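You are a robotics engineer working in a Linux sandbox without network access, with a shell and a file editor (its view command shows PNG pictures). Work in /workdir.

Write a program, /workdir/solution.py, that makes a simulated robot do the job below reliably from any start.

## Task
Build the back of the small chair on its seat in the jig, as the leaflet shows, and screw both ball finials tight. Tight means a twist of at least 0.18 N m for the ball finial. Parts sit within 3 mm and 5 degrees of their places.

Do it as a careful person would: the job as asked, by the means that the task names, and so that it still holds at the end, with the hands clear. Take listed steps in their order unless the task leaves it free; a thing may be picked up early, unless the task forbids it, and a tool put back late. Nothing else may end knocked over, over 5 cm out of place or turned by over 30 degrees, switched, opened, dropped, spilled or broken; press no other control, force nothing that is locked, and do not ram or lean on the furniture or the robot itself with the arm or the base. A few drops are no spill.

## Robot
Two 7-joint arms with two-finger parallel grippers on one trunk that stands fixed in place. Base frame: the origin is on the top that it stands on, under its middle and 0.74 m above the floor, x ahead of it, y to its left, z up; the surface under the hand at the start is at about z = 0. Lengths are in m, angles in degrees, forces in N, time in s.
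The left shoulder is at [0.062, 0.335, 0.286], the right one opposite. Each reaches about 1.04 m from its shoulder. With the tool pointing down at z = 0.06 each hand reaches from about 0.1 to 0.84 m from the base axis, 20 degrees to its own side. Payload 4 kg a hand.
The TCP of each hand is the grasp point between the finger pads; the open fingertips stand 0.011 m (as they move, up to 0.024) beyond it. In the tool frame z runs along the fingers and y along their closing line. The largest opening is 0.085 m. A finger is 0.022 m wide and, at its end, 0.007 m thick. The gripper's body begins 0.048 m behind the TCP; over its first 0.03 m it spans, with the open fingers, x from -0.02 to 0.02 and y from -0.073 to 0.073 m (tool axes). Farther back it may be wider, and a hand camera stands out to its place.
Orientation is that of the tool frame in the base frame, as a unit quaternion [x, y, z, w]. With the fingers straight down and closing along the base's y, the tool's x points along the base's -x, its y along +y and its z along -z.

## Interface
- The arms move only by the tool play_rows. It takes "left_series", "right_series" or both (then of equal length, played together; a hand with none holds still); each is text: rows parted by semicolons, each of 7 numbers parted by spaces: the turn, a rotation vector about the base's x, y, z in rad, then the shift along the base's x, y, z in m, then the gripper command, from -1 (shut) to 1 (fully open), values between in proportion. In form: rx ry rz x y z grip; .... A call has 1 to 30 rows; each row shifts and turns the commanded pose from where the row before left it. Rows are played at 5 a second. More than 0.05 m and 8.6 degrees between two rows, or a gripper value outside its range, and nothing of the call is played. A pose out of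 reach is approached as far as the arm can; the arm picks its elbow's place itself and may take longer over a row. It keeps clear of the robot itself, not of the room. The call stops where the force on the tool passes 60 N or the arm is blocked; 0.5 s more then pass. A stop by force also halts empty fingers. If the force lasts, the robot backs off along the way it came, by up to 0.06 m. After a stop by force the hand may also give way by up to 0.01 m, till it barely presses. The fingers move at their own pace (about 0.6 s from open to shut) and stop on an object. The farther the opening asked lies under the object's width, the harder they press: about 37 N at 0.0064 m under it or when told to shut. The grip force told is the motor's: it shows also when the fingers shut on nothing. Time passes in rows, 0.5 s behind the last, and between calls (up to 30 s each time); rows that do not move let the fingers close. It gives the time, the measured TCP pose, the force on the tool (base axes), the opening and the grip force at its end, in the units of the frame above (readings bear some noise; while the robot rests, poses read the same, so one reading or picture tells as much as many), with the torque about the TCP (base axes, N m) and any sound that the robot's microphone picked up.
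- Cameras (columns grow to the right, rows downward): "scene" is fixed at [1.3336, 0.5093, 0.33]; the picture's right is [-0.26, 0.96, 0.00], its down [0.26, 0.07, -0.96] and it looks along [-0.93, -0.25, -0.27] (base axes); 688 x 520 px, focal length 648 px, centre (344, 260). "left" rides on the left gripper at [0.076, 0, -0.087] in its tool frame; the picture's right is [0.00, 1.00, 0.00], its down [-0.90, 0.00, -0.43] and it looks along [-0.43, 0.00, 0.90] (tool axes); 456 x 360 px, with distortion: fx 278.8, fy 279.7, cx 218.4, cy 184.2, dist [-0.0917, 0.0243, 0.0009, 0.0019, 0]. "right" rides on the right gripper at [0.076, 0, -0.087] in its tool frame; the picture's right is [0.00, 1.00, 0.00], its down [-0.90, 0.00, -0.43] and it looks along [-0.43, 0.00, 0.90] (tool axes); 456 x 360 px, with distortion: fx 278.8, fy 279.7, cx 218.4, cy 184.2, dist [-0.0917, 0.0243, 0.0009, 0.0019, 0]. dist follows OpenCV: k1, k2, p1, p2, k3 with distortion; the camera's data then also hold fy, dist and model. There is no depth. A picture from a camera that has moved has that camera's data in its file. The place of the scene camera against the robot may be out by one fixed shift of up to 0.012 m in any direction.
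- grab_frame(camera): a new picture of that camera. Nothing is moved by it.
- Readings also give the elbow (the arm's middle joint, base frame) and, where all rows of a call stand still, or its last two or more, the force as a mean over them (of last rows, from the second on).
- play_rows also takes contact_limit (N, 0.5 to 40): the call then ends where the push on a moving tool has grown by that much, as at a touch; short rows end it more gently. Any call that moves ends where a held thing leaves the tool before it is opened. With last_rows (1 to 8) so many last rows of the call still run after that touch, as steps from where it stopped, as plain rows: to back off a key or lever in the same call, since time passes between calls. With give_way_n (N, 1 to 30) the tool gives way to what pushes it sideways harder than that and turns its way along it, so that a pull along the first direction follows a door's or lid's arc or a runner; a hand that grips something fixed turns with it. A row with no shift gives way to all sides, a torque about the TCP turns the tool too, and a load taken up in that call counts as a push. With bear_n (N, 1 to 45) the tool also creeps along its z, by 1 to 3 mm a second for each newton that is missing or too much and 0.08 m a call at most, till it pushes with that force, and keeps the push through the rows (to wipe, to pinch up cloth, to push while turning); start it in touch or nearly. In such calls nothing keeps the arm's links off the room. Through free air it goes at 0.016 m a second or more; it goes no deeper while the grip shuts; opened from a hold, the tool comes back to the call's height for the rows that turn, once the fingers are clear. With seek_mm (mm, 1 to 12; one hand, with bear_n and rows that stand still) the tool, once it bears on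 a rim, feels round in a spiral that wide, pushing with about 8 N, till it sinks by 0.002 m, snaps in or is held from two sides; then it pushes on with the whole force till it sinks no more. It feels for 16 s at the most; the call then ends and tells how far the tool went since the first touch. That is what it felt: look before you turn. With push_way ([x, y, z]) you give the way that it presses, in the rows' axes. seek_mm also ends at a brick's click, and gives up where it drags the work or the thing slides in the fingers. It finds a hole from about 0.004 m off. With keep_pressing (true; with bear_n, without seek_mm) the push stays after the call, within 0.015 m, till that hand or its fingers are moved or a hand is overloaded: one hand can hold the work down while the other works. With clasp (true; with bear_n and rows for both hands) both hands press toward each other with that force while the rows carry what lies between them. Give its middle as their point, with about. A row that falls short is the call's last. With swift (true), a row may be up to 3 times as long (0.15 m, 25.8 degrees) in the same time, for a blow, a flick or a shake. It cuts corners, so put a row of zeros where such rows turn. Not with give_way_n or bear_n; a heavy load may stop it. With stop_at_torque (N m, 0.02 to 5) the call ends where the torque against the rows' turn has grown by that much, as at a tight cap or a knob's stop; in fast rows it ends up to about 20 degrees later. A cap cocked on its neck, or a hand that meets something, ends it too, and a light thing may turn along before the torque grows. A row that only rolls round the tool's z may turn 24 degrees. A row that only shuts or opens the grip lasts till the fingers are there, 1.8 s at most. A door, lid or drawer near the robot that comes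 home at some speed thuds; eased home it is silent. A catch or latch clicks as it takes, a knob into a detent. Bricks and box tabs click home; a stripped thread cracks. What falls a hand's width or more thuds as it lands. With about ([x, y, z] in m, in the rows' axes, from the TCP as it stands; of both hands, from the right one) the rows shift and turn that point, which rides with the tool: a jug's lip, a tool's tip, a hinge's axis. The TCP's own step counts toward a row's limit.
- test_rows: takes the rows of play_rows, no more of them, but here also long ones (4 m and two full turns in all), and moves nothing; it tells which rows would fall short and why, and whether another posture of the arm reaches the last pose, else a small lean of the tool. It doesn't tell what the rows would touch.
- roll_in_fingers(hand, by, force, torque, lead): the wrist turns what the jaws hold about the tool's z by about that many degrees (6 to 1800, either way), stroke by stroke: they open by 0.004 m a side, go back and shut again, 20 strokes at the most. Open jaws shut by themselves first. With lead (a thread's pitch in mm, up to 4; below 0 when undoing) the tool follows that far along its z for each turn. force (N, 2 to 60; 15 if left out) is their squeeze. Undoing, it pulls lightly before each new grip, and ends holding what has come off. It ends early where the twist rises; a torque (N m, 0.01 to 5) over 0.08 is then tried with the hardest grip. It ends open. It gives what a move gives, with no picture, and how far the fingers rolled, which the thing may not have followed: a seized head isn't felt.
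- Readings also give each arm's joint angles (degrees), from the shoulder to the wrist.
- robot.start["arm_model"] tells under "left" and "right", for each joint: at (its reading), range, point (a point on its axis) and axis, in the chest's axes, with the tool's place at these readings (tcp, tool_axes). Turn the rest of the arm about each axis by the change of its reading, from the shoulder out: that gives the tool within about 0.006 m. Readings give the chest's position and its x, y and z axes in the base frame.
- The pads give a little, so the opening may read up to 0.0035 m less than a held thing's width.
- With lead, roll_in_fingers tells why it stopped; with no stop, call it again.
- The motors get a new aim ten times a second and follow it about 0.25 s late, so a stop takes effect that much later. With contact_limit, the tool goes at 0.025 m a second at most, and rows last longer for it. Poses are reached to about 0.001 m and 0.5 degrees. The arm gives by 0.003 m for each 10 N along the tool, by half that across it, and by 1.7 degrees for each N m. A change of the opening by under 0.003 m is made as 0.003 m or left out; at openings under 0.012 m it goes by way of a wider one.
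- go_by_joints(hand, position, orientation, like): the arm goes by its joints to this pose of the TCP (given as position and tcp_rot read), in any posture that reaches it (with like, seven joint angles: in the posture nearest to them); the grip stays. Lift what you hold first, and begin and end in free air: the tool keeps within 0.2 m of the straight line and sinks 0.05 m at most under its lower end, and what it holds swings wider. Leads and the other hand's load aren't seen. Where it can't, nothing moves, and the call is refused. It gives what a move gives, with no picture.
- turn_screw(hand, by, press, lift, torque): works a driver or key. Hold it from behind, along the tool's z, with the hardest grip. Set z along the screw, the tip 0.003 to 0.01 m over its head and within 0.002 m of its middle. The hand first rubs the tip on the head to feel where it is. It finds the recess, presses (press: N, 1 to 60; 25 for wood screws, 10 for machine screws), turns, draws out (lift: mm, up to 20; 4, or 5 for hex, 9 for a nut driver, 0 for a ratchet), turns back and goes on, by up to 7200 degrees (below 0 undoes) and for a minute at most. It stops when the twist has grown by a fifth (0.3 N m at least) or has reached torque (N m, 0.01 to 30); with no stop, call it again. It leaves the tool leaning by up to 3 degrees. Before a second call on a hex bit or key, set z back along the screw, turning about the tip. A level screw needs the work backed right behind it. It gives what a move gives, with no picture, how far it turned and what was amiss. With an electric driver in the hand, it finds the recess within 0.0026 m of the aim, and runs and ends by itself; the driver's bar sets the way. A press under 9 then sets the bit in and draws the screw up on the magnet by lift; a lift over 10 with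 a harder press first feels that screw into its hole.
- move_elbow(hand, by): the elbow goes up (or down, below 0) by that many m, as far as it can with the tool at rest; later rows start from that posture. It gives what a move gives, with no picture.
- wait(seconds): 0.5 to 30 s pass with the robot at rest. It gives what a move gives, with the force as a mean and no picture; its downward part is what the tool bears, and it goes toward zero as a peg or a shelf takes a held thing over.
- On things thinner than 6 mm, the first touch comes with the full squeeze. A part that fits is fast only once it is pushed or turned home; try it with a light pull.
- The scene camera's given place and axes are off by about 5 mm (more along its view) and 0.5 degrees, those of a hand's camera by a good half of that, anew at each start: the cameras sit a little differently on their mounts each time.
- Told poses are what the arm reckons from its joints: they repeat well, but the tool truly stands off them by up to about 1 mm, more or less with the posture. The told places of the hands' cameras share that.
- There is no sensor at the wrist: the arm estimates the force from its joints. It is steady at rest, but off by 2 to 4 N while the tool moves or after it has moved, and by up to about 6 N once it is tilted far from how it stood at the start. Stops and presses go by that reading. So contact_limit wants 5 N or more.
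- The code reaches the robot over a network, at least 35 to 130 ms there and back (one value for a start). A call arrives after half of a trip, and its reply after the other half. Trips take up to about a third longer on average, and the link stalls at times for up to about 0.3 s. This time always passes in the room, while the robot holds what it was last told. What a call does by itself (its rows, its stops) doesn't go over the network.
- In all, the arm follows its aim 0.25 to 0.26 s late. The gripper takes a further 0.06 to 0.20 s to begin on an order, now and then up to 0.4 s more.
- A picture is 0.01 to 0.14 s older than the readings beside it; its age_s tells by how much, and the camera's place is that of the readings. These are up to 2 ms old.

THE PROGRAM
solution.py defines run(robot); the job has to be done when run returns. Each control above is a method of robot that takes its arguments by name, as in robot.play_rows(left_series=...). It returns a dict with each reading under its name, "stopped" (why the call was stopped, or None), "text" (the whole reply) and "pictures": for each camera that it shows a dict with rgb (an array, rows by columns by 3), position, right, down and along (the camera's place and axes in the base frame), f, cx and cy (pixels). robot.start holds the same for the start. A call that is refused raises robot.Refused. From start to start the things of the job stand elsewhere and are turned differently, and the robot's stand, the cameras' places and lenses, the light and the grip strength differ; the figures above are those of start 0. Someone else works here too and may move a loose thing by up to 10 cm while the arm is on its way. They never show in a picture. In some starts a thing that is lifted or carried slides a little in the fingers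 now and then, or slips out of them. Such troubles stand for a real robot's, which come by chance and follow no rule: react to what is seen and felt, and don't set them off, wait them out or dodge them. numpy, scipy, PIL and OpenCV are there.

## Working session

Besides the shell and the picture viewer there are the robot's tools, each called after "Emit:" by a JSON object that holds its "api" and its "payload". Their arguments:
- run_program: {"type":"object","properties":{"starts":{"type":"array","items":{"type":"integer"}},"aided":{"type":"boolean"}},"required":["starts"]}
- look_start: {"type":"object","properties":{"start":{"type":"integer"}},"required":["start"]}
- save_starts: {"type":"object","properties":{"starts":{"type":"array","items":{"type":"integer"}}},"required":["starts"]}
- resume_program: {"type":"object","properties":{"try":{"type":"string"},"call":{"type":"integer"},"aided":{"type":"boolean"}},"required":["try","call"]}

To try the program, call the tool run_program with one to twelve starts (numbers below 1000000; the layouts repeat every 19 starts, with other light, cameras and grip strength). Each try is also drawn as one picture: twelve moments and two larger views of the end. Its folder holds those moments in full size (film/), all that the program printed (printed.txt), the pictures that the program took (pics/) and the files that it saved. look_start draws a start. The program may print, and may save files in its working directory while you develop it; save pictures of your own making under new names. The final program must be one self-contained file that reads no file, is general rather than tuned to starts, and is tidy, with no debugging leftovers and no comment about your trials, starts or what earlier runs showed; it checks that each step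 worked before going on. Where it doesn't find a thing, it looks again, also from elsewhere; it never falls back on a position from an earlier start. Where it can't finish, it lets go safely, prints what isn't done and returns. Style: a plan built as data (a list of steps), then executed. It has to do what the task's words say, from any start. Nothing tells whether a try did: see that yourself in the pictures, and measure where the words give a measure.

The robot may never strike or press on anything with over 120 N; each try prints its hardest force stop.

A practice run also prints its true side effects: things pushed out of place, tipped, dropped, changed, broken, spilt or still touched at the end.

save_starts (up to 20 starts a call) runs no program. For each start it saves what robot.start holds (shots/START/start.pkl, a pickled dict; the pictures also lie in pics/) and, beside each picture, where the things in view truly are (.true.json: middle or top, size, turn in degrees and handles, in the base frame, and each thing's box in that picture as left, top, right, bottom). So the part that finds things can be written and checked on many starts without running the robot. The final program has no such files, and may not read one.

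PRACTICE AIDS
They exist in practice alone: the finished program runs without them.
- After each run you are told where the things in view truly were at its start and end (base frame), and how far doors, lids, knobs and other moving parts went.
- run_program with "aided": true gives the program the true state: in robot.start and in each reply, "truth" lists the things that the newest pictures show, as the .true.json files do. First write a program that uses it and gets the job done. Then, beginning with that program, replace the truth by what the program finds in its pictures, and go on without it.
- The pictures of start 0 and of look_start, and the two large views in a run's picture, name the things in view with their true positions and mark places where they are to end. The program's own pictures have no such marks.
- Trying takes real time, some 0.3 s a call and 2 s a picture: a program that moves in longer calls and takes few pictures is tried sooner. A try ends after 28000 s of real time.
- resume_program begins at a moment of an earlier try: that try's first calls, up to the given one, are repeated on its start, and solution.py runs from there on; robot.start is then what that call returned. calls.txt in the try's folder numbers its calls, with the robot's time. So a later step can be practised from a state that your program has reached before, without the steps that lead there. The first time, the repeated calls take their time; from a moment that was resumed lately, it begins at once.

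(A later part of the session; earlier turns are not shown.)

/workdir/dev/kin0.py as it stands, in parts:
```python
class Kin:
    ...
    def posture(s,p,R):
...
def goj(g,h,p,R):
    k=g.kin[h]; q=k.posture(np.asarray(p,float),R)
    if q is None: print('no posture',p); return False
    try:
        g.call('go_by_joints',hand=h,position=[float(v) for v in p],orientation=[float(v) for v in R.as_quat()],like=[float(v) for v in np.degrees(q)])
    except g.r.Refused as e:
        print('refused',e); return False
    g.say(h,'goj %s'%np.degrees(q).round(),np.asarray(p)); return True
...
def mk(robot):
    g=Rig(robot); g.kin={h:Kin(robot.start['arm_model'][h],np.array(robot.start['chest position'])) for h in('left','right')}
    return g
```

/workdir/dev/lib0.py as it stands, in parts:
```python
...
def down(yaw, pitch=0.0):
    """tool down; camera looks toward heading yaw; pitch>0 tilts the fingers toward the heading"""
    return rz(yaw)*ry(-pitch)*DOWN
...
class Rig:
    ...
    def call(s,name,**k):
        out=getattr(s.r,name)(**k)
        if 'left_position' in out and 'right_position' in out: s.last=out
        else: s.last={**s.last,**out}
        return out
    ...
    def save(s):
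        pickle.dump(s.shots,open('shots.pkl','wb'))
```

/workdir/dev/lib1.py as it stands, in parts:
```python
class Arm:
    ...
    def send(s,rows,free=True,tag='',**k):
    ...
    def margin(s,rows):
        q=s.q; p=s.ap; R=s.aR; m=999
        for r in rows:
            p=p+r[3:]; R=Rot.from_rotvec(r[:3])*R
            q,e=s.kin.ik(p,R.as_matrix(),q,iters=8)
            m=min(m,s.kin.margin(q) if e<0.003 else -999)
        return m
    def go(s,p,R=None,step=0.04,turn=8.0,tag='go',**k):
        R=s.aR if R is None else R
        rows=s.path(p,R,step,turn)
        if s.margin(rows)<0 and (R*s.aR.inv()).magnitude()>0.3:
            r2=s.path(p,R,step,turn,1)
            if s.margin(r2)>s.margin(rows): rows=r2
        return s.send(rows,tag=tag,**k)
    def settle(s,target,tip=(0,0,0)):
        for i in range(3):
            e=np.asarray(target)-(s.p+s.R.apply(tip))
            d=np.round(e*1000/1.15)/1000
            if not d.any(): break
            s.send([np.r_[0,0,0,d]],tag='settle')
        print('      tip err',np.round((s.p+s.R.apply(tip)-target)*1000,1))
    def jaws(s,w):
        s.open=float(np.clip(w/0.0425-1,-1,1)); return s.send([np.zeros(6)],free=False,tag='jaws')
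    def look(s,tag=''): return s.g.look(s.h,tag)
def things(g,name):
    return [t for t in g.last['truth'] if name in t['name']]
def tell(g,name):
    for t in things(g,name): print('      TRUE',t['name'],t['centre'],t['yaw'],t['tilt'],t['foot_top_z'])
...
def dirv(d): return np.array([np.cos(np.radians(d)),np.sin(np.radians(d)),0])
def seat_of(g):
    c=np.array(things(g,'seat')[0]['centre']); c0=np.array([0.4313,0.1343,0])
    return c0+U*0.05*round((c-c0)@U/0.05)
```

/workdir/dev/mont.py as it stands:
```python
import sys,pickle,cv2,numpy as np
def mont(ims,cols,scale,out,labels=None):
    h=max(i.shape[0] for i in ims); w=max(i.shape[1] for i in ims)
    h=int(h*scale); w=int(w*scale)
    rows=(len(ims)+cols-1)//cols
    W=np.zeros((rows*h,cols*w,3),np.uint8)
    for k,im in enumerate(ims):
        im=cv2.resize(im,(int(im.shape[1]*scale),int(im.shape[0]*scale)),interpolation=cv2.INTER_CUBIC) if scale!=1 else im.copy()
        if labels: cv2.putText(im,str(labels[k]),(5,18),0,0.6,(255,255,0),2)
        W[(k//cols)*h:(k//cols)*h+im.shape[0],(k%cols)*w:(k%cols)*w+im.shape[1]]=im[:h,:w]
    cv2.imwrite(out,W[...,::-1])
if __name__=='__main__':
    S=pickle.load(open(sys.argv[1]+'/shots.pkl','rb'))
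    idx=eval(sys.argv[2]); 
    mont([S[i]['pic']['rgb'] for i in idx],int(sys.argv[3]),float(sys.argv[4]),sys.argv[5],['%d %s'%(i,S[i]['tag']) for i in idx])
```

View /workdir/start0/pics/000_scene.png

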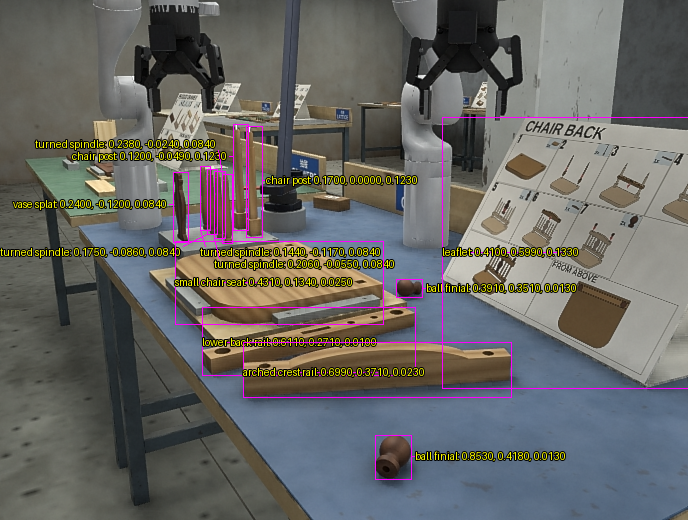

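```bash
cd /workdir; tail -5 runs/007_start0/calls.txt | cut -c1-250; tail -22 runs/007_start0/printed.txt | cut -c1-220; python3 - <<'E'
import json,glob,numpy as np
U=np.array([1,1,0])/2**.5; V=np.array([-1,1,0])/2**.5
for s in range(19):
    T={}
    for f in glob.glob(f'shots/{s}/pics/*.true.json'):
        d=json.load(open(f))
        d=d if isinstance(d,list) else d.get('things',d)
        for t in d: T[(t['name'],tuple(t['centre']))]=t
    T=list(T.values())
    seat=[t for t in T if 'seat' in t['name']][0]; c=np.array(seat['centre'])
    out='%2d sh%5.2f '%(s,(c-[0.4313,0.1343,0])@U)
    for n in ('lower','crest','finial','leaflet'):
        for t in T:
            if n in t['name']:
                p=np.array(t['centre'])-c
                out+='%s(%.3f,%.3f,%4d) '%(n[:2],p@U,p@V,(t['yaw']-45+180)%360-180)
    print(out)
E
```

```text
153 242.5 s play_rows
154 242.6 s grab_frame
155 242.7 s grab_frame
156 243.7 s play_rows
157 244.9 s play_rows
insert     238.6 p [0.3639 0.2012 0.2706] e [-0.2  0.7 -0.4] [-0.1 -0.   0. ] F [1.2, -0.8, 1.3] [0.01, 0.13, 0.04] w 0.022 [ 27   5   4 108   0  67 -67]  
insert     240.0 p [0.3635 0.2014 0.2557] e [-0.6  0.9 -0.3] [-0.1 -0.1  0. ] F [0.0, -0.4, 1.6] [0.08, -0.04, -0.03] w 0.022 [ 26   6   4 110   0  64 -67]  
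insert     241.2 p [0.364  0.2013 0.2476] e [-0.1  0.8  1.6] [-0.1 -0.   0. ] F [0.7, 0.2, 4.8] [-0.09, 0.16, 0.05] w 0.022 [ 26   7   4 111  -1  62 -67]  
insert     242.5 p [0.3643 0.2011 0.2476] e [0.2 0.6 8.6] [-0.1 -0.1 -0.1] F [0.3, -0.2, 2.4] [0.01, 0.04, 0.02] w 0.022 [ 26   7   4 111   0  62 -67] stopped in row 2 (left hand): the force on the tool changed by as muc
      foot z [0.3646 0.2019 0.212 ]
jaws       243.7 p [0.3643 0.2011 0.2475] e [0.2 0.6 0.7] [-0.1 -0.1 -0.1] F [0.7, -0.2, 1.7] [0.02, 0.0, 0.0] w 0.0384 [ 26   7   4 111   0  62 -67]  
go         244.9 p [0.3638 0.201  0.3307] e [-0.3  0.5  0.7] [-0.1 -0.3 -0.1] F [-0.3, 0.8, 1.6] [-0.06, -0.18, 0.12] w 0.0384 [ 26   3   4  99   0  78 -68]  
      TRUE arched crest rail [0.364, 0.202, 0.235] -135.0 0 [0.212, 0.258]
      TRUE chair post [0.276, 0.113, 0.136] 45.0 0 [0.019, 0.252]
      TRUE chair post [0.453, 0.29, 0.136] 45.0 0 [0.019, 0.252]
      TRUE chair post [0.276, 0.113, 0.136] 45.0 0 [0.019, 0.252]
      TRUE chair post [0.453, 0.29, 0.136] 45.0 0 [0.019, 0.252]
      TRUE lower back rail [0.364, 0.201, 0.081] -135.0 0 [0.071, 0.091]
      TRUE turned spindle [0.302, 0.14, 0.151] 45.0 0 [0.079, 0.222]
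      TRUE turned spindle [0.327, 0.165, 0.151] 45.0 0 [0.079, 0.222]
      TRUE turned spindle [0.401, 0.238, 0.151] 45.0 0 [0.079, 0.222]
      TRUE turned spindle [0.426, 0.264, 0.151] 45.0 0 [0.079, 0.222]
      TRUE vase splat [0.364, 0.201, 0.151] 45.0 0 [0.079, 0.222]
      TRUE arched crest rail [0.364, 0.202, 0.235] -135.0 0 [0.212, 0.258]
      TRUE ball finial [0.853, 0.418, 0.013] -98.0 83 [-0.002, 0.028]
      TRUE ball finial [0.391, 0.351, 0.013] 32.0 83 [-0.002, 0.028]
      TRUE small chair seat [0.431, 0.134, 0.025] 45.0 0 [0.012, 0.037]
 0 sh-0.00 lo(0.224,-0.030, -89) cr(0.357,-0.022,-112) fi(0.499,-0.098,-143) fi(0.125,0.182, -13) le(0.314,0.344,  -6) 
 1 sh-0.00 lo(0.219,-0.018,  92) cr(0.298,-0.010,  84) fi(0.484,-0.055, -35) fi(0.366,0.093,  69) le(0.241,0.392,   0) 
 2 sh-0.00 lo(0.228,-0.023,  92) cr(0.310,0.029, -83) fi(0.404,-0.003,  -8) fi(0.412,0.082, 167) le(0.322,0.346,  10) 
 3 sh-0.00 lo(0.238,-0.003,  87) cr(0.308,-0.022,  94) fi(0.376,0.081,  12) fi(0.477,-0.086,-143) le(0.228,0.286,   3) 
 4 sh-0.00 lo(0.272,0.083, 106) cr(0.447,-0.107, 178) fi(0.381,0.009,  94) fi(0.380,0.216, -74) le(0.268,0.387,   2) 
 5 sh-0.10 lo(0.212,-0.004,  91) cr(0.277,-0.013,  94) fi(0.405,0.025,-161) fi(0.342,-0.004,  20) le(0.354,0.327,  12) 
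 6 sh-0.00 lo(0.226,0.011, -84) cr(0.513,0.052,  51) fi(0.365,-0.093,-107) fi(0.308,0.047, -63) le(0.400,0.322,   2) 
 7 sh-0.10 lo(0.245,0.001,  83) cr(0.308,0.004,  91) fi(0.424,0.128,  11) fi(0.409,0.054,-158) le(0.380,0.291,   1) 
 8 sh-0.00 lo(0.238,-0.036, -77) cr(0.338,0.034,  86) fi(0.422,0.121,-104) fi(0.461,-0.027,-117) le(0.225,0.322,  -1) 
 9 sh-0.10 lo(0.233,0.039,  89) cr(0.437,-0.064, 157) fi(0.359,0.047,  98) fi(0.381,0.165, 138) le(0.308,0.361,   2) 
10 sh-0.10 lo(0.224,-0.008,  92) cr(0.295,0.006,  97) fi(0.371,0.110,  20) fi(0.444,0.085,-166) le(0.316,0.329, -16) 
11 sh-0.00 lo(0.228,0.013,  85) cr(0.310,0.009,  90) fi(0.368,-0.064,  79) fi(0.156,0.158, -97) le(0.260,0.344,  10) 
12 sh-0.00 lo(0.523,0.019, 123) cr(0.283,-0.010,  93) fi(0.197,-0.111,-109) fi(0.366,0.056, 121) le(0.348,0.365,  -8) 
13 sh-0.00 lo(0.233,0.021,  83) cr(0.305,0.016,  91) fi(0.370,-0.013,  30) fi(0.367,0.056, 110) le(0.306,0.340,   9) 
14 sh-0.00 lo(0.240,0.058,  90) cr(0.360,0.028,  76) fi(0.489,0.032, -92) fi(0.467,0.089,-140) le(0.272,0.364,  -9) 
15 sh-0.00 lo(0.216,0.014,  92) cr(0.321,0.014, 103) fi(0.459,0.029,  91) fi(0.401,-0.001,  78) le(0.383,0.332,  -9) 
16 sh-0.05 lo(0.236,-0.025,  90) cr(0.305,0.047, 100) fi(0.450,0.070, 177) fi(0.379,-0.041,  64) le(0.282,0.317,   2) 
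17 sh-0.05 lo(0.358,-0.007,  81) cr(0.260,0.009,  98) fi(0.190,0.090,   7) fi(0.191,0.180,-139) le(0.368,0.362,  -2) 
18 sh-0.00 lo(0.218,-0.020,  91) cr(0.322,0.033, -74) fi(0.441,-0.138,-148) fi(0.460,-0.025,-147) le(0.308,0.359,  -7) 
```

```bash
cd /workdir; cat > dev/e6.py <<'E'
def run(robot):
    print([k for k in robot.start.keys()])
    if 'arm_model' not in robot.start:
        robot.start['arm_model']=ARM
    g=mk(robot); A=Arm(g,'left'); B=Arm(g,'right')
    A.open=0.042/0.0425-1
    A.send([np.zeros(6)])
    SEAT=seat_of(g)
    def S(u,v,z): return SEAT+u*U+v*V+[0,0,z]
    t=[t for t in things(g,'finial') if t['centre'][0]>0.6][0]
    c=np.array(t['centre']); a=t['yaw']-90; al=40
    ball=c+dirv(a)*0.006
    R=down(a+180,al); zt=R.apply(Z)
    tcp=ball-zt*0.012+Z*0.003
    A.go(A.ap+Z*0.05); A.go(np.r_[(tcp-zt*0.12)[:2],0.35],R)
    A.go(tcp-zt*0.12+Z*0.1,R); A.go(tcp-zt*0.06,R)
    A.go(tcp,step=0.01,contact_limit=8); A.settle(tcp)
    A.jaws(0)
    bt=A.R.inv().apply(ball-A.p); at=A.R.inv().apply(dirv(a)*np.cos(0.12)+Z*np.sin(0.12))
    A.go(A.ap+Z*0.02,step=0.005); A.go(np.r_[A.ap[:2],0.33]); tell(g,'finial')
    R2=down(90,al-83)
    dst=S(0.125,0.095,0.252+0.025)
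    A.go(dst-R2.apply(bt)+Z*0.06,R2); A.go(dst-R2.apply(bt)+Z*0.004,R2,step=0.02); A.settle(dst+Z*0.004,bt); A.look('low'); g.look('scene'); tell(g,'finial')
    A.go(A.ap-Z*0.016,step=0.002,contact_limit=5,free=False); tell(g,'finial'); g.look('scene'); A.look('on')
    A.jaws(0.04); A.look('let go'); tell(g,'finial')
    A.go(A.ap-R2.apply(Z)*0.05,step=0.01); A.look('away'); tell(g,'finial'); g.look('scene')
    R=down(-135)
    A.go(dst+Z*0.06,R)
    t=[t for t in things(g,'finial') if t['centre'][2]>0.2][0]
    zb=t['foot_top_z'][0]+0.025
    A.go(np.r_[dst[:2],zb+0.010],step=0.01); A.settle(np.r_[dst[:2],zb+0.010]); A.look('around')
    for i in range(3):
        o=g.call('roll_in_fingers',hand='left',by=1800,force=15,torque=0.25,lead=0.8)
        print(o['text']); tell(g,'finial')
        A.look('rolled')
        if 'twist' in o['text'] or o['stopped']: break
    g.look('scene')
    g.save()
E
python3 - <<'E'
import pickle
s=pickle.load(open('/workdir/shots/0/start.pkl','rb'))
open('/workdir/dev/arm0.py','w').write('ARM=%r\n'%(s['arm_model'],))
print(s['arm_model']['left'])
E
cat dev/lib0.py dev/kin0.py dev/lib1.py dev/arm0.py dev/e6.py > solution.py
```

```text
{'at': [25.81, 20.11, 55.14, 93.99, -17.01, 74.82, -147.78], 'range': [[-175.0, 175.0], [-126.0, 126.0], [-175.0, 175.0], [2.0, 145.0], [-175.0, 175.0], [-117.0, 117.0], [-175.0, 175.0]], 'point': [[0.06, 0.33, -0.1283], [0.0623, 0.3348, 0.0], [0.1302, 0.3091, 0.1976], [0.1982, 0.2722, 0.3934], [0.3713, 0.374, 0.3371], [0.4579, 0.4283, 0.3094], [0.4581, 0.4282, 0.142]], 'axis': [[0.0, 0.0, -1.0], [0.4353, 0.9003, 0.0], [0.3095, -0.1497, 0.9391], [-0.4449, 0.85, 0.2821], [0.8168, 0.5143, -0.2613], [-0.5329, 0.8462, -0.0003], [0.0006, 0.0001, -1.0]], 'slides': [False, False, False, False, False, False, False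], 'tcp': [0.4582, 0.4282, -0.0001], 'tool_axes': [[-1.0, 0.0003, -0.0006], [0.0003, 1.0, 0.0001], [0.0006, 0.0001, -1.0]]}
```

Emit:
{"api": "resume_program", "payload": {"try": "007_start0", "call": 157, "aided": true}}

```text
start 0: the program crashed; ended at 275 s after 16 calls; force stops 0; side effects: ch finial0 is still touched; picture: runs/009_start0/film.png
truly, at the start (base frame, m): chair post middle [0.12, -0.049, 0.123], turned 45.0 degrees; chair post middle [0.17, 0.0, 0.123], turned 45.0 degrees; lower back rail middle [0.611, 0.271, 0.01], turned -44.0 degrees; turned spindle middle [0.144, -0.117, 0.084], turned 45.0 degrees; turned spindle middle [0.175, -0.086, 0.084], turned 45.0 degrees; turned spindle middle [0.206, -0.055, 0.084], turned 45.0 degrees; turned spindle middle [0.238, -0.024, 0.084], turned 45.0 degrees; vase splat middle [0.24, -0.12, 0.084], turned 45.0 degrees; arched crest rail middle [0.699, 0.371, 0.023], turned -67.0 degrees; ball finial middle [0.853, 0.418, 0.013], turned -98.0 degrees; ball finial middle [0.391, 0.351, 0.013], turned 32.0 degrees; leaflet middle [0.41, 0.599, 0.133], turned 39.0 degrees; small chair seat middle [0.431, 0.134, 0.025], turned 45.0 degrees
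truly, at the end (base frame, m): chair post middle [0.276, 0.113, 0.136], turned 45.0 degrees; chair post middle [0.453, 0.29, 0.136], turned 45.0 degrees; lower back rail middle [0.364, 0.201, 0.081], turned -135.0 degrees; turned spindle middle [0.302, 0.14, 0.151], turned 45.0 degrees; turned spindle middle [0.327, 0.165, 0.151], turned 45.0 degrees; turned spindle middle [0.401, 0.238, 0.151], turned 45.0 degrees; turned spindle middle [0.426, 0.264, 0.151], turned 45.0 degrees; vase splat middle [0.364, 0.201, 0.151], turned 45.0 degrees; arched crest rail middle [0.364, 0.202, 0.235], turned -135.0 degrees; ball finial middle [0.534, 0.328, 0.292], turned 127.0 degrees; ball finial middle [0.391, 0.351, 0.013], turned 32.0 degrees; small chair seat middle [0.431, 0.134, 0.025], turned 45.0 degrees; leaflet middle [0.41, 0.599, 0.133], turned 39.0 degrees
-0.01] w 0.0424 [ -7  62   9  73 -76  19 -95]  
settle     259.0 p [0.839  0.4198 0.0259] e [ 0.6 -0.1 -0.3] [-0.3 -0.2 -0.2] F [0.2, 0.0, 3.4] [-0.01, 0.3, 0.02] w 0.0424 [ -7  62   9  74 -76  19 -95]  
settle     259.9 p [0.8391 0.4198 0.0247] e [ 0.7 -0.1 -0.5] [-0.3 -0.2 -0.3] F [0.4, -0.2, 3.6] [0.07, 0.34, 0.05] w 0.0424 [ -7  62   9  73 -76  19 -95]  
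      tip err [-0.3 -0.1 -0.5]
jaws       260.9 p [0.8394 0.4204 0.0259] e [1.  0.5 0.7] [-0.2 -0.3 -0.1] F [-1.0, 0.9, 5.1] [-0.09, 0.11, 0.05] w 0.0264 [ -7  62   9  74 -76  19 -95]  
go         262.3 p [0.8386 0.42   0.0449] e [ 0.2  0.1 -0.3] [-0.2 -0.2 -0.1] F [-0.4, -0.6, 2.0] [0.06, 0.17, 0.16] w 0.0264 [ -6  60  11  74 -74  21 -99]  
go         264.5 p [0.8382 0.4197 0.3291] e [-0.2 -0.2 -0.9] [-0.2 -0.2 -0.1] F [-2.3, -0.6, 1.0] [0.01, -0.09, 0.16] w 0.0264 [   3   44   34   55  -49   54 -138]  
      TRUE ball finial [0.852, 0.418, 0.316] -98.0 83 [0.301, 0.332]
      TRUE ball finial [0.391, 0.351, 0.013] 32.0 83 [-0.002, 0.028]
go         267.6 p [0.659  0.3652 0.3368] e [206.9  63.4  -9.4] [ 32.6 -37.8 -42.2] F [2.1, 0.2, 2.5] [0.14, 0.28, -0.09] w 0.0264 [  20   60  106   62  -90  118 -175]  
go         275.3 p [0.5397 0.3288 0.3097] e [87.6 27.  19.5] [ 37.4  52.  119.9] F [2.0, 0.5, 0.3] [0.07, 0.17, 0.06] w 0.0264 [-14  36 -31  61  17  99 -50]  
Traceback (most recent call last):
  File "solution.py", line 205, in run
    A.go(dst-R2.apply(bt)+Z*0.06,R2); A.go(dst-R2.apply(bt)+Z*0.004,R2,step=0.02); A.settle(dst+Z*0.004,bt); A.look('low'); g.look('scene'); tell(g,'finial')
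                                                                                   ~~~~~~~~^^^^^^^^^^^^^^^^
  File "solution.py", line 168, in settle
    s.send([np.r_[0,0,0,d]],tag='settle')
    ~~~~~~^^^^^^^^^^^^^^^^^^^^^^^^^^^^^^^
  File "solution.py", line 130, in send
    out=s.g.call('play_rows',**{s.h+'_series':'; '.join(' '.join('%.6f'%v for v in [*r,s.open]) for r in part)},**k)
  File "solution.py", line 19, in call
    out=getattr(s.r,name)(**k)
Refused: row 1 steps farther than a row can; nothing moved
```

```bash
cd /workdir; cat > /tmp/reach.py <<'E'
exec(open('dev/lib0.py').read()); exec(open('dev/kin0.py').read()); exec(open('dev/lib1.py').read())
for st in (0,5):
    s=pickle.load(open(f'shots/{st}/start.pkl','rb'))
    print(st,s['chest position'],s['left_position'],s['right_position'],s['arm_model']['left']['point'][1])
    K={h:Kin(s['arm_model'][h],np.array(s['chest position'])) for h in('left','right')}
    SEAT=np.array([0.4313,0.1343,0])-U*(0.1 if st==5 else 0)
    for u in (-0.125,0.125):
        p=SEAT+u*U+0.095*V+Z*0.277
        for h in K:
          for pitch in (-43,43,83):
            out=''
            for yaw in range(-180,180,30):
                R=down(yaw,pitch); q=K[h].posture(p-R.apply(Z)*0.012,R)
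                out+='%4s'%('-' if q is None else int(K[h].margin(q)))
            print(u,h[0],'%3d'%pitch,out)
print(list(range(-180,180,30)))
E
python3 /tmp/reach.py
```

```text
0 [0.0001, -0.0001, 0.2858] [0.4582, 0.4282, 0.2858] [0.3752, -0.0289, 0.2853] [0.0623, 0.3348, 0.0]
-0.125 l -43   14  28  25  17   8   8  17  25  28  13   2   2
-0.125 l  43   17  25  28  14   2   2  14  28  25  17   8   8
-0.125 l  83    3  23  25   -   -   -   -  25  23   2   -   -
-0.125 r -43   48  29  21  25  42  28  12   -   -   -   4  25
-0.125 r  43   12   -   -   -   4  25  48  29  21  25  42  30
-0.125 r  83    -   -   -   -   -  24  25   8   -   2  30  22
0.125 l -43    8  18  34  28  15   -   -   4  22  33  27  13
0.125 l  43    -   4  22  33  27  13   8  18  34  28  15   -
0.125 l  83    -   -  10  26  16   -   -   -  26  22   -   -
0.125 r -43   42  71  63  68  34   -   -   -   -   -   -   -
0.125 r  43    -   -   -   -   -   -  42  52  27  60  34   -
0.125 r  83    -   -   -   -   -   -  36  44  19  28  31   -
5 [0.0001, 0.0001, 0.2859] [0.4763, 0.2611, 0.2894] [0.4425, -0.1234, 0.3387] [0.0568, 0.3343, 0.0]
-0.125 l -43   24  30  22   9   4  11  24  33  21   6   -   9
-0.125 l  43   24  32  21   6   2   9  24  30  22   9   5  11
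-0.125 l  83   12  25  11   -   -   -  17  25   6   -   -   -
-0.125 r -43   37  20   9  13  26  35  24   5   -   -  13  26
-0.125 r  43   24   5   -   -  13  26  37  20   9  13  26  35
-0.125 r  83   12   -   -   -   -  24  25   2   -   -  14  24
0.125 l -43    5  19  35  26  13   3   5  17  25  30  15   3
0.125 l  43    5  17  25  30  15   3   5  19  35  26  13   3
0.125 l  83    -   2  25  26   -   -   -   6  25  18   -   -
0.125 r -43   38  41  43  52  45  16   -   -   -   -   -  18
0.125 r  43    -   -   -   -   -  18  50  51  27  52  44  16
0.125 r  83    -   -   -   -   -  17  33  27  14  28  31  14
[-180, -150, -120, -90, -60, -30, 0, 30, 60, 90, 120, 150]
```

```bash
cd /workdir; python3 - <<'E'
s=open('dev/e6.py').read()
s=s.replace("R2=down(90,al-83)","R2=down(-110,al-83)")
s=s.replace("A.go(dst-R2.apply(bt)+Z*0.06,R2);","goj(g,'left',dst-R2.apply(bt)+Z*0.08,R2); A.ap=A.p; A.aR=A.R;")
s=s.replace("A.go(dst+Z*0.06,R)\n","A.go(A.ap+Z*0.05); A.go(dst+Z*0.08,R)\n")
open('dev/e6.py','w').write(s)
E
cat dev/lib0.py dev/kin0.py dev/lib1.py dev/arm0.py dev/e6.py > solution.py; head -1 runs/009_start0/printed.txt | cut -c1-700
```

```text
['stopped', 'text', 't', 'left_position', 'left_tcp_rot', 'left_force', 'left_ft_torque', 'left_width', 'left_grip_force', 'left_joint angles', 'left_elbow', 'right_position', 'right_tcp_rot', 'right_force', 'right_ft_torque', 'right_width', 'right_grip_force', 'right_joint angles', 'right_elbow', "left joints allow a turn about the tool's z of", 'chest position', 'chest axes', 'truth', 'pictures', 'arm_model']
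```

Emit:
{"api": "resume_program", "payload": {"try": "007_start0", "call": 157, "aided": true}}

```text
start 0: the program ran to its end; ended at 466 s after 36 calls; force stops 0; side effects: none; picture: runs/010_start0/film.png
truly, at the start (base frame, m): chair post middle [0.12, -0.049, 0.123], turned 45.0 degrees; chair post middle [0.17, 0.0, 0.123], turned 45.0 degrees; lower back rail middle [0.611, 0.271, 0.01], turned -44.0 degrees; turned spindle middle [0.144, -0.117, 0.084], turned 45.0 degrees; turned spindle middle [0.175, -0.086, 0.084], turned 45.0 degrees; turned spindle middle [0.206, -0.055, 0.084], turned 45.0 degrees; turned spindle middle [0.238, -0.024, 0.084], turned 45.0 degrees; vase splat middle [0.24, -0.12, 0.084], turned 45.0 degrees; arched crest rail middle [0.699, 0.371, 0.023], turned -67.0 degrees; ball finial middle [0.853, 0.418, 0.013], turned -98.0 degrees; ball finial middle [0.391, 0.351, 0.013], turned 32.0 degrees; leaflet middle [0.41, 0.599, 0.133], turned 39.0 degrees; small chair seat middle [0.431, 0.134, 0.025], turned 45.0 degrees
truly, at the end (base frame, m): chair post middle [0.276, 0.113, 0.136], turned 45.0 degrees; chair post middle [0.452, 0.29, 0.136], turned 43.0 degrees; lower back rail middle [0.364, 0.202, 0.081], turned -135.0 degrees; turned spindle middle [0.302, 0.139, 0.151], turned 45.0 degrees; turned spindle middle [0.327, 0.165, 0.151], turned 45.0 degrees; turned spindle middle [0.401, 0.238, 0.151], turned 45.0 degrees; turned spindle middle [0.426, 0.264, 0.151], turned 45.0 degrees; vase splat middle [0.364, 0.202, 0.151], turned 45.0 degrees; arched crest rail middle [0.364, 0.202, 0.235], turned -135.0 degrees; ball finial middle [0.452, 0.29, 0.261], turned 139.0 degrees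; ball finial middle [0.391, 0.351, 0.013], turned 32.0 degrees; small chair seat middle [0.431, 0.134, 0.025], turned 45.0 degrees; leaflet middle [0.41, 0.599, 0.133], turned 39.0 degrees
: [0.643, 0.766, 0.0, 0.001]
right_force: [1.6, 0.5, -0.4]
right_mean force: [1.6, 0.49, -0.42]
right_ft_torque: [-0.1, 0.29, -0.08]
right_width: 0.0852
right_grip_force: 0.1
right_joint angles: [0.4, 6.3, 22.9, 90.4, -2.4, 83.6, 122.6]
right_elbow: [0.1089, -0.3359, 0.7041]
chest position: [0.0001, -0.0001, 0.2858]
chest axes: [[1.0, 0.0, 0.0], [0.0, 1.0, 0.0], [0.0, 0.0, 1.0]]
fingers rolled: 990.0
strokes: 6
      TRUE ball finial [0.452, 0.29, 0.264] -109.0 0 [0.245, 0.283]
      TRUE ball finial [0.391, 0.351, 0.013] 32.0 83 [-0.002, 0.028]
t: 411.6
left_position: [0.4519, 0.2913, 0.2787]
left_tcp_rot: [0.378, 0.926, -0.008, 0.005]
left_force: [0.6, -1.2, 2.9]
left_mean force: [0.68, -1.38, 3.09]
left_ft_torque: [0.32, 0.03, -0.02]
left_width: 0.0388
left_grip_force: 0.0
left_joint angles: [-45.2, 42.7, -91.3, 95.1, 42.2, 86.3, 175.2]
left_elbow: [0.2492, 0.5379, 0.5989]
right_position: [0.4002, -0.4501, 0.3598]
right_tcp_rot: [0.643, 0.766, 0.0, 0.001]
right_force: [1.7, 0.3, -0.4]
right_mean force: [1.67, 0.29, -0.46]
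right_ft_torque: [-0.07, 0.31, -0.09]
right_width: 0.0852
right_grip_force: 0.0
right_joint angles: [0.4, 6.3, 22.8, 90.4, -2.4, 83.6, 122.6]
right_elbow: [0.1089, -0.3359, 0.7041]
chest position: [0.0001, -0.0001, 0.2858]
chest axes: [[1.0, 0.0, 0.0], [0.0, 1.0, 0.0], [0.0, 0.0, 1.0]]
fingers rolled: 720.0
strokes: 5
      TRUE ball finial [0.453, 0.29, 0.262] -108.0 0 [0.243, 0.281]
      TRUE ball finial [0.391, 0.351, 0.013] 32.0 83 [-0.002, 0.028]
t: 465.8
left_position: [0.4513, 0.2918, 0.2774]
left_tcp_rot: [-0.52, 0.854, -0.005, 0.001]
left_force: [-0.3, 0.9, 1.6]
left_mean force: [-0.33, 0.82, 1.71]
left_ft_torque: [-0.05, -0.12, -0.07]
left_width: 0.0384
left_grip_force: 0.0
left_joint angles: [-34.7, 21.3, -54.7, 95.7, 17.9, 72.0, 93.7]
left_elbow: [0.1771, 0.421, 0.68]
right_position: [0.4002, -0.4501, 0.3598]
right_tcp_rot: [0.643, 0.766, 0.0, 0.001]
right_force: [1.6, 0.2, -0.5]
right_mean force: [1.63, 0.24, -0.52]
right_ft_torque: [-0.05, 0.29, -0.1]
right_width: 0.0852
right_grip_force: 0.0
right_joint angles: [0.3, 6.3, 22.8, 90.4, -2.4, 83.6, 122.6]
right_elbow: [0.1089, -0.3359, 0.7041]
chest position: [0.0001, -0.0001, 0.2858]
chest axes: [[1.0, 0.0, 0.0], [0.0, 1.0, 0.0], [0.0, 0.0, 1.0]]
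fingers rolled: 451.0
strokes: 5
stopped: the twist at the wrist rose to the torque asked for
      TRUE ball finial [0.452, 0.29, 0.261] 139.0 0 [0.242, 0.28]
      TRUE ball finial [0.391, 0.351, 0.013] 32.0 83 [-0.002, 0.028]
```

```bash
cd /workdir; grep -v "^left_\|^right_\|^chest\|0.391, 0.351" runs/010_start0/printed.txt | cut -c1-230 | sed -n 12,48p; cat runs/010_start0/calls.txt | tail -12; python3 dev/mont.py runs/010_start0 "range(12)" 4 0.7 /tmp/m.png
```

```text
go         262.1 p [0.8397 0.4202 0.0455] e [0.3 0.3 0.3] [-0.3 -0.3 -0.2] F [0.1, -0.6, 1.0] [0.16, 0.05, 0.05] w 0.0264 [ -6  60  12  74 -74  22 -99]  
go         264.4 p [0.8396 0.4202 0.3291] e [ 0.2  0.3 -0.9] [-0.3 -0.3 -0.2] F [-2.9, 0.0, 2.8] [0.01, -0.08, 0.1] w 0.0264 [   3   44   34   55  -49   54 -138]  
      TRUE ball finial [0.853, 0.418, 0.316] -98.0 83 [0.301, 0.332]
goj [  40.   14.    2.   94.   40.   88. -115.] left t 269.8 pos [0.449  0.2782 0.3659] err [ 0.2 -0.4  0.1] F [-2.0, -0.7, -0.5] T [0.07, -0.13, -0.16] w 0.0264 36.8 q [41.3, 14.4, 4.2, 94.2, 39.5, 87.3, -114.6]
go         271.2 p [0.4484 0.2789 0.2888] e [-0.4  0.3 -1. ] [ 0.2 -0.2  0.1] F [-1.5, -1.4, 2.7] [-0.16, 0.01, -0.11] w 0.0264 [  42   19    4  104   41   77 -124]  
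settle     272.0 p [0.4484 0.2788 0.2903] e [-0.4  0.2 -0.3] [ 0.1 -0.1  0.2] F [-1.3, -1.4, 2.5] [-0.09, -0.01, -0.07] w 0.0264 [  42   19    4  103   41   77 -124]  
      tip err [-0.4  0.2  0.5]
      TRUE ball finial [0.452, 0.289, 0.275] 161.0 1 [0.256, 0.294]
go         274.4 p [0.4483 0.279  0.2815] e [-0.5  0.4  6.9] [ 0.  -0.1  0. ] F [-1.2, -0.4, 3.4] [-0.23, 0.05, -0.01] w 0.0264 [  42   20    4  104   41   76 -125] stopped in row 8 (left hand): the force on the tool changed by as
      TRUE ball finial [0.452, 0.29, 0.267] 161.0 0 [0.248, 0.286]
jaws       275.6 p [0.4483 0.2789 0.2814] e [-0.5  0.3  0.7] [ 0.  -0.1  0. ] F [-1.3, -0.7, 2.6] [-0.22, 0.01, -0.01] w 0.0396 [  42   20    4  104   41   76 -125]  
      TRUE ball finial [0.452, 0.29, 0.267] 161.0 0 [0.248, 0.286]
go         277.5 p [0.437  0.2472 0.3181] e [-0.1  0.6  0.8] [ 0.1 -0.1  0.2] F [-1.2, -0.9, 1.4] [-0.04, 0.01, -0.17] w 0.0396 [  45   18    3   98   39   84 -123]  
      TRUE ball finial [0.452, 0.29, 0.267] 161.0 0 [0.248, 0.286]
go         278.8 p [0.4368 0.247  0.3685] e [-0.3  0.4  1.2] [-0.1 -0.1  0.2] F [0.0, -1.2, 0.3] [-0.04, 0.04, -0.01] w 0.0396 [  45   16    3   92   38   91 -118]  
go         280.8 p [0.4523 0.2906 0.3576] e [-0.2  0.7  0.6] [0.1 0.  0.3] F [-0.5, -0.9, 0.9] [0.11, -0.15, 0.0] w 0.0396 [ 13  11   9  85  -2  84 -49]  
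go         283.1 p [0.4522 0.2911 0.2839] e [-0.3  1.2  0.9] [0.2 0.1 0.3] F [1.0, 0.6, 3.8] [-0.08, 0.07, 0.06] w 0.0396 [ 13  13   9  96  -2  71 -49]  
settle     283.9 p [0.4525 0.2897 0.2833] e [-0.   0.4  1.2] [0.2 0.1 0.3] F [0.3, 0.0, 3.8] [0.04, -0.04, 0.03] w 0.0396 [ 13  13   9  96  -2  71 -49]  
      tip err [-0.  -0.2  0.3]
t: 351.8
fingers rolled: 990.0
strokes: 6
      TRUE ball finial [0.452, 0.29, 0.264] -109.0 0 [0.245, 0.283]
t: 411.6
fingers rolled: 720.0
strokes: 5
      TRUE ball finial [0.453, 0.29, 0.262] -108.0 0 [0.243, 0.281]
t: 465.8
fingers rolled: 451.0
strokes: 5
stopped: the twist at the wrist rose to the torque asked for
      TRUE ball finial [0.452, 0.29, 0.261] 139.0 0 [0.242, 0.28]
182 278.8 s play_rows
183 280.8 s play_rows
184 283.1 s play_rows
185 283.9 s play_rows
186 284.1 s grab_frame
187 351.8 s roll_in_fingers
188 351.9 s grab_frame
189 411.6 s roll_in_fingers
190 411.7 s grab_frame
191 465.8 s roll_in_fingers
192 465.9 s grab_frame
193 466.1 s grab_frame
```

View /tmp/m.png

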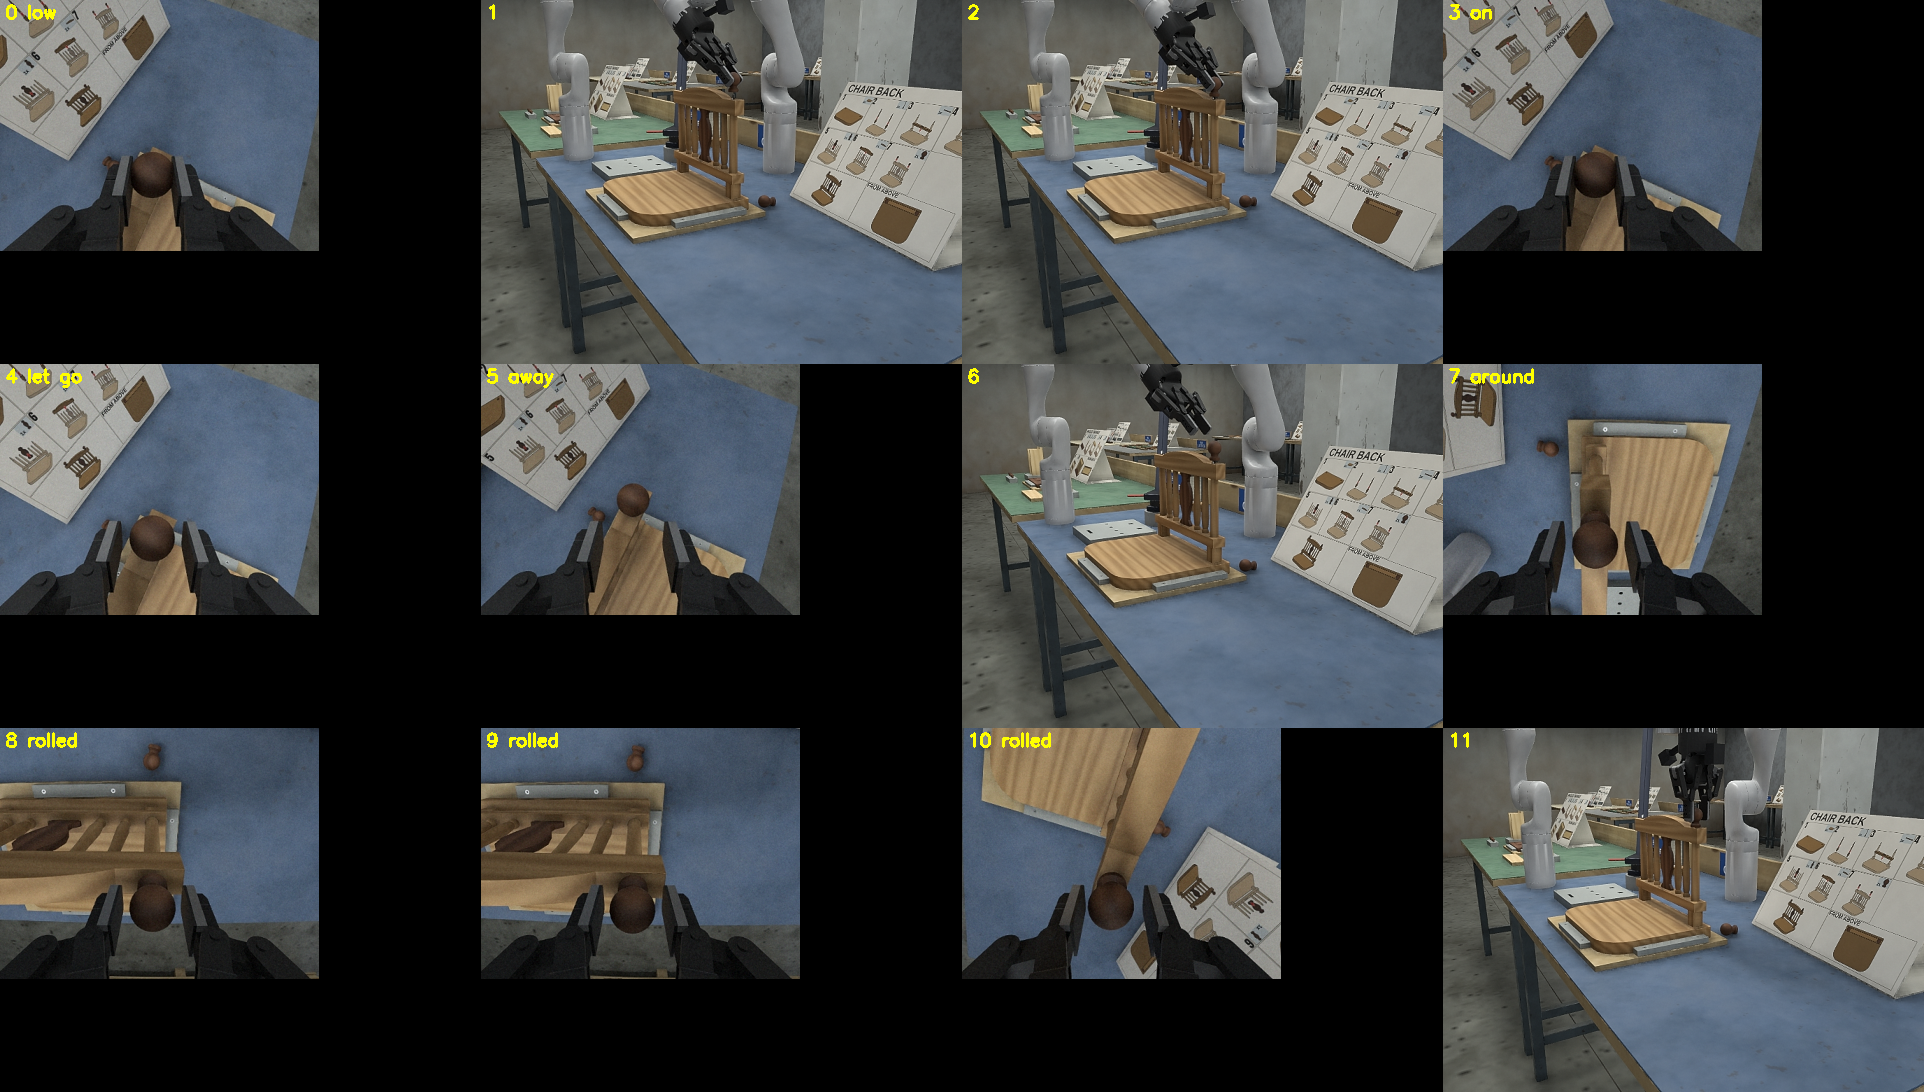

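```bash
cd /workdir; cat > dev/e7.py <<'E'
def run(robot):
    g=mk(robot); A=Arm(g,'left'); B=Arm(g,'right')
    A.open=-1
    def rep(tag):
        o=g.call('wait',seconds=0.5)
        f=[t for t in things(g,'finial') if t['centre'][2]>0.2][0]; p=[t for t in things(g,'post') if t['centre'][0]>0.4][0]
        R=A.R.as_matrix()
        print(tag,'tool yaw %.1f'%np.degrees(math.atan2(R[1,0],R[0,0])),'T',o['left_ft_torque'],'finial',f['yaw'],f['foot_top_z'],'post',p['yaw'],[ (k,v) for k,v in o.items() if 'sound' in k or 'heard' in k])
    def rows(n,d):
        return g.call('play_rows',left_series='; '.join(['0 0 %f 0 0 0 -1'%np.radians(d)]*n))
    rep('open'); rows(1,0); rep('shut')
    for i in range(16):
        o=rows(2,-1.0); rep('on'); 
        if 'crack' in o['text']: print(o['text'][-300:])
    for i in range(14):
        rows(2,2.0); rep('back')
    g.call('play_rows',left_series='0 0 0 0 0 0 0')
E
cat dev/lib0.py dev/kin0.py dev/lib1.py dev/e7.py > solution.py
```

```text
(no output)
```

Emit:
{"api": "resume_program", "payload": {"try": "010_start0", "call": 193, "aided": true}}

```text
start 0: the program ran to its end; ended at 534 s after 64 calls; force stops 0; side effects: none; picture: runs/011_start0/film.png
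truly, at the start (base frame, m): chair post middle [0.12, -0.049, 0.123], turned 45.0 degrees; chair post middle [0.17, 0.0, 0.123], turned 45.0 degrees; lower back rail middle [0.611, 0.271, 0.01], turned -44.0 degrees; turned spindle middle [0.144, -0.117, 0.084], turned 45.0 degrees; turned spindle middle [0.175, -0.086, 0.084], turned 45.0 degrees; turned spindle middle [0.206, -0.055, 0.084], turned 45.0 degrees; turned spindle middle [0.238, -0.024, 0.084], turned 45.0 degrees; vase splat middle [0.24, -0.12, 0.084], turned 45.0 degrees; arched crest rail middle [0.699, 0.371, 0.023], turned -67.0 degrees; ball finial middle [0.853, 0.418, 0.013], turned -98.0 degrees; ball finial middle [0.391, 0.351, 0.013], turned 32.0 degrees; leaflet middle [0.41, 0.599, 0.133], turned 39.0 degrees; small chair seat middle [0.431, 0.134, 0.025], turned 45.0 degrees
truly, at the end (base frame, m): chair post middle [0.276, 0.113, 0.136], turned 45.0 degrees; chair post middle [0.453, 0.29, 0.136], turned 44.0 degrees; lower back rail middle [0.364, 0.202, 0.081], turned -135.0 degrees; turned spindle middle [0.302, 0.139, 0.151], turned 46.0 degrees; turned spindle middle [0.328, 0.165, 0.151], turned 45.0 degrees; turned spindle middle [0.401, 0.239, 0.151], turned 45.0 degrees; turned spindle middle [0.426, 0.264, 0.151], turned 45.0 degrees; vase splat middle [0.364, 0.202, 0.151], turned 46.0 degrees; arched crest rail middle [0.364, 0.202, 0.235], turned -135.0 degrees; ball finial middle [0.453, 0.29, 0.261], turned 160.0 degrees; ball finial middle [0.391, 0.351, 0.013], turned 32.0 degrees; small chair seat middle [0.431, 0.134, 0.025], turned 45.0 degrees; leaflet middle [0.41, 0.599, 0.133], turned 39.0 degrees
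inial 139.0 [0.242, 0.28] post 44.0 []
on tool yaw -119.0 T [0.02, 0.04, 0.04] finial 138.0 [0.242, 0.28] post 43.0 []
on tool yaw -121.1 T [-0.04, -0.14, 0.13] finial 136.0 [0.242, 0.28] post 43.0 []
on tool yaw -123.1 T [-0.03, -0.08, 0.25] finial 135.0 [0.242, 0.28] post 42.0 []
on tool yaw -125.1 T [-0.08, 0.08, 0.26] finial 133.0 [0.242, 0.28] post 42.0 []
on tool yaw -127.0 T [0.04, 0.13, 0.27] finial 131.0 [0.242, 0.28] post 43.0 []
on tool yaw -129.1 T [-0.11, 0.23, 0.18] finial 130.0 [0.242, 0.28] post 42.0 []
on tool yaw -130.8 T [0.0, 0.23, 0.2] finial 128.0 [0.242, 0.28] post 42.0 []
on tool yaw -133.0 T [0.07, 0.18, 0.21] finial 126.0 [0.242, 0.28] post 42.0 []
on tool yaw -134.8 T [0.02, 0.11, 0.26] finial 125.0 [0.242, 0.28] post 42.0 []
on tool yaw -136.8 T [-0.07, 0.05, 0.22] finial 123.0 [0.242, 0.28] post 42.0 []
on tool yaw -138.9 T [-0.02, 0.11, 0.29] finial 121.0 [0.242, 0.28] post 42.0 []
on tool yaw -140.8 T [0.01, -0.12, 0.32] finial 120.0 [0.242, 0.28] post 42.0 []
on tool yaw -142.8 T [0.01, -0.08, 0.35] finial 118.0 [0.242, 0.28] post 42.0 []
on tool yaw -144.7 T [-0.08, -0.01, 0.31] finial 117.0 [0.242, 0.28] post 42.0 []
on tool yaw -146.9 T [-0.19, -0.06, 0.3] finial 115.0 [0.242, 0.28] post 42.0 []
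on tool yaw -148.7 T [-0.09, -0.16, 0.38] finial 115.0 [0.242, 0.28] post 43.0 []
back tool yaw -145.6 T [0.02, 0.04, 0.01] finial 118.0 [0.242, 0.28] post 45.0 []
back tool yaw -141.5 T [0.01, -0.07, -0.14] finial 118.0 [0.242, 0.28] post 45.0 []
back tool yaw -137.5 T [-0.06, -0.07, -0.21] finial 119.0 [0.242, 0.28] post 45.0 []
back tool yaw -133.8 T [0.09, -0.12, -0.23] finial 121.0 [0.242, 0.28] post 46.0 []
back tool yaw -129.9 T [-0.04, -0.1, -0.24] finial 125.0 [0.242, 0.28] post 46.0 []
back tool yaw -125.7 T [0.19, -0.19, -0.14] finial 129.0 [0.242, 0.28] post 46.0 []
back tool yaw -121.7 T [0.01, 0.23, -0.08] finial 133.0 [0.242, 0.28] post 46.0 []
back tool yaw -117.6 T [-0.04, -0.01, -0.1] finial 137.0 [0.242, 0.28] post 46.0 []
back tool yaw -113.5 T [0.04, -0.14, -0.08] finial 141.0 [0.242, 0.28] post 46.0 []
back tool yaw -109.8 T [0.02, -0.07, -0.11] finial 145.0 [0.242, 0.28] post 46.0 []
back tool yaw -105.5 T [-0.16, -0.25, -0.16] finial 149.0 [0.242, 0.28] post 46.0 []
back tool yaw -101.8 T [0.01, 0.09, -0.09] finial 153.0 [0.242, 0.28] post 46.0 []
back tool yaw -97.7 T [0.27, 0.04, -0.1] finial 157.0 [0.242, 0.28] post 46.0 []
back tool yaw -93.6 T [0.5, 0.15, -0.09] finial 161.0 [0.242, 0.28] post 46.0 []
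```

```bash
cd /workdir; python3 - <<'E'
s=open('dev/e7.py').read()
a=s.index("    for i in range(16):"); b=s.index("    g.call('play_rows',left_series='0 0 0 0 0 0 0')")
s=s[:a]+"""    print(g.last['left_joint angles'])
    rows(1,0)
    for i in range(16):
        o=rows(3,-1.6); rep('on')
        if 'crack' in o['text'] or o['stopped']: print(o['text'][-300:]); break
"""+s[b:]
open('dev/e7.py','w').write(s)
E
cat dev/lib0.py dev/kin0.py dev/lib1.py dev/e7.py > solution.py
```

```text
(no output)
```

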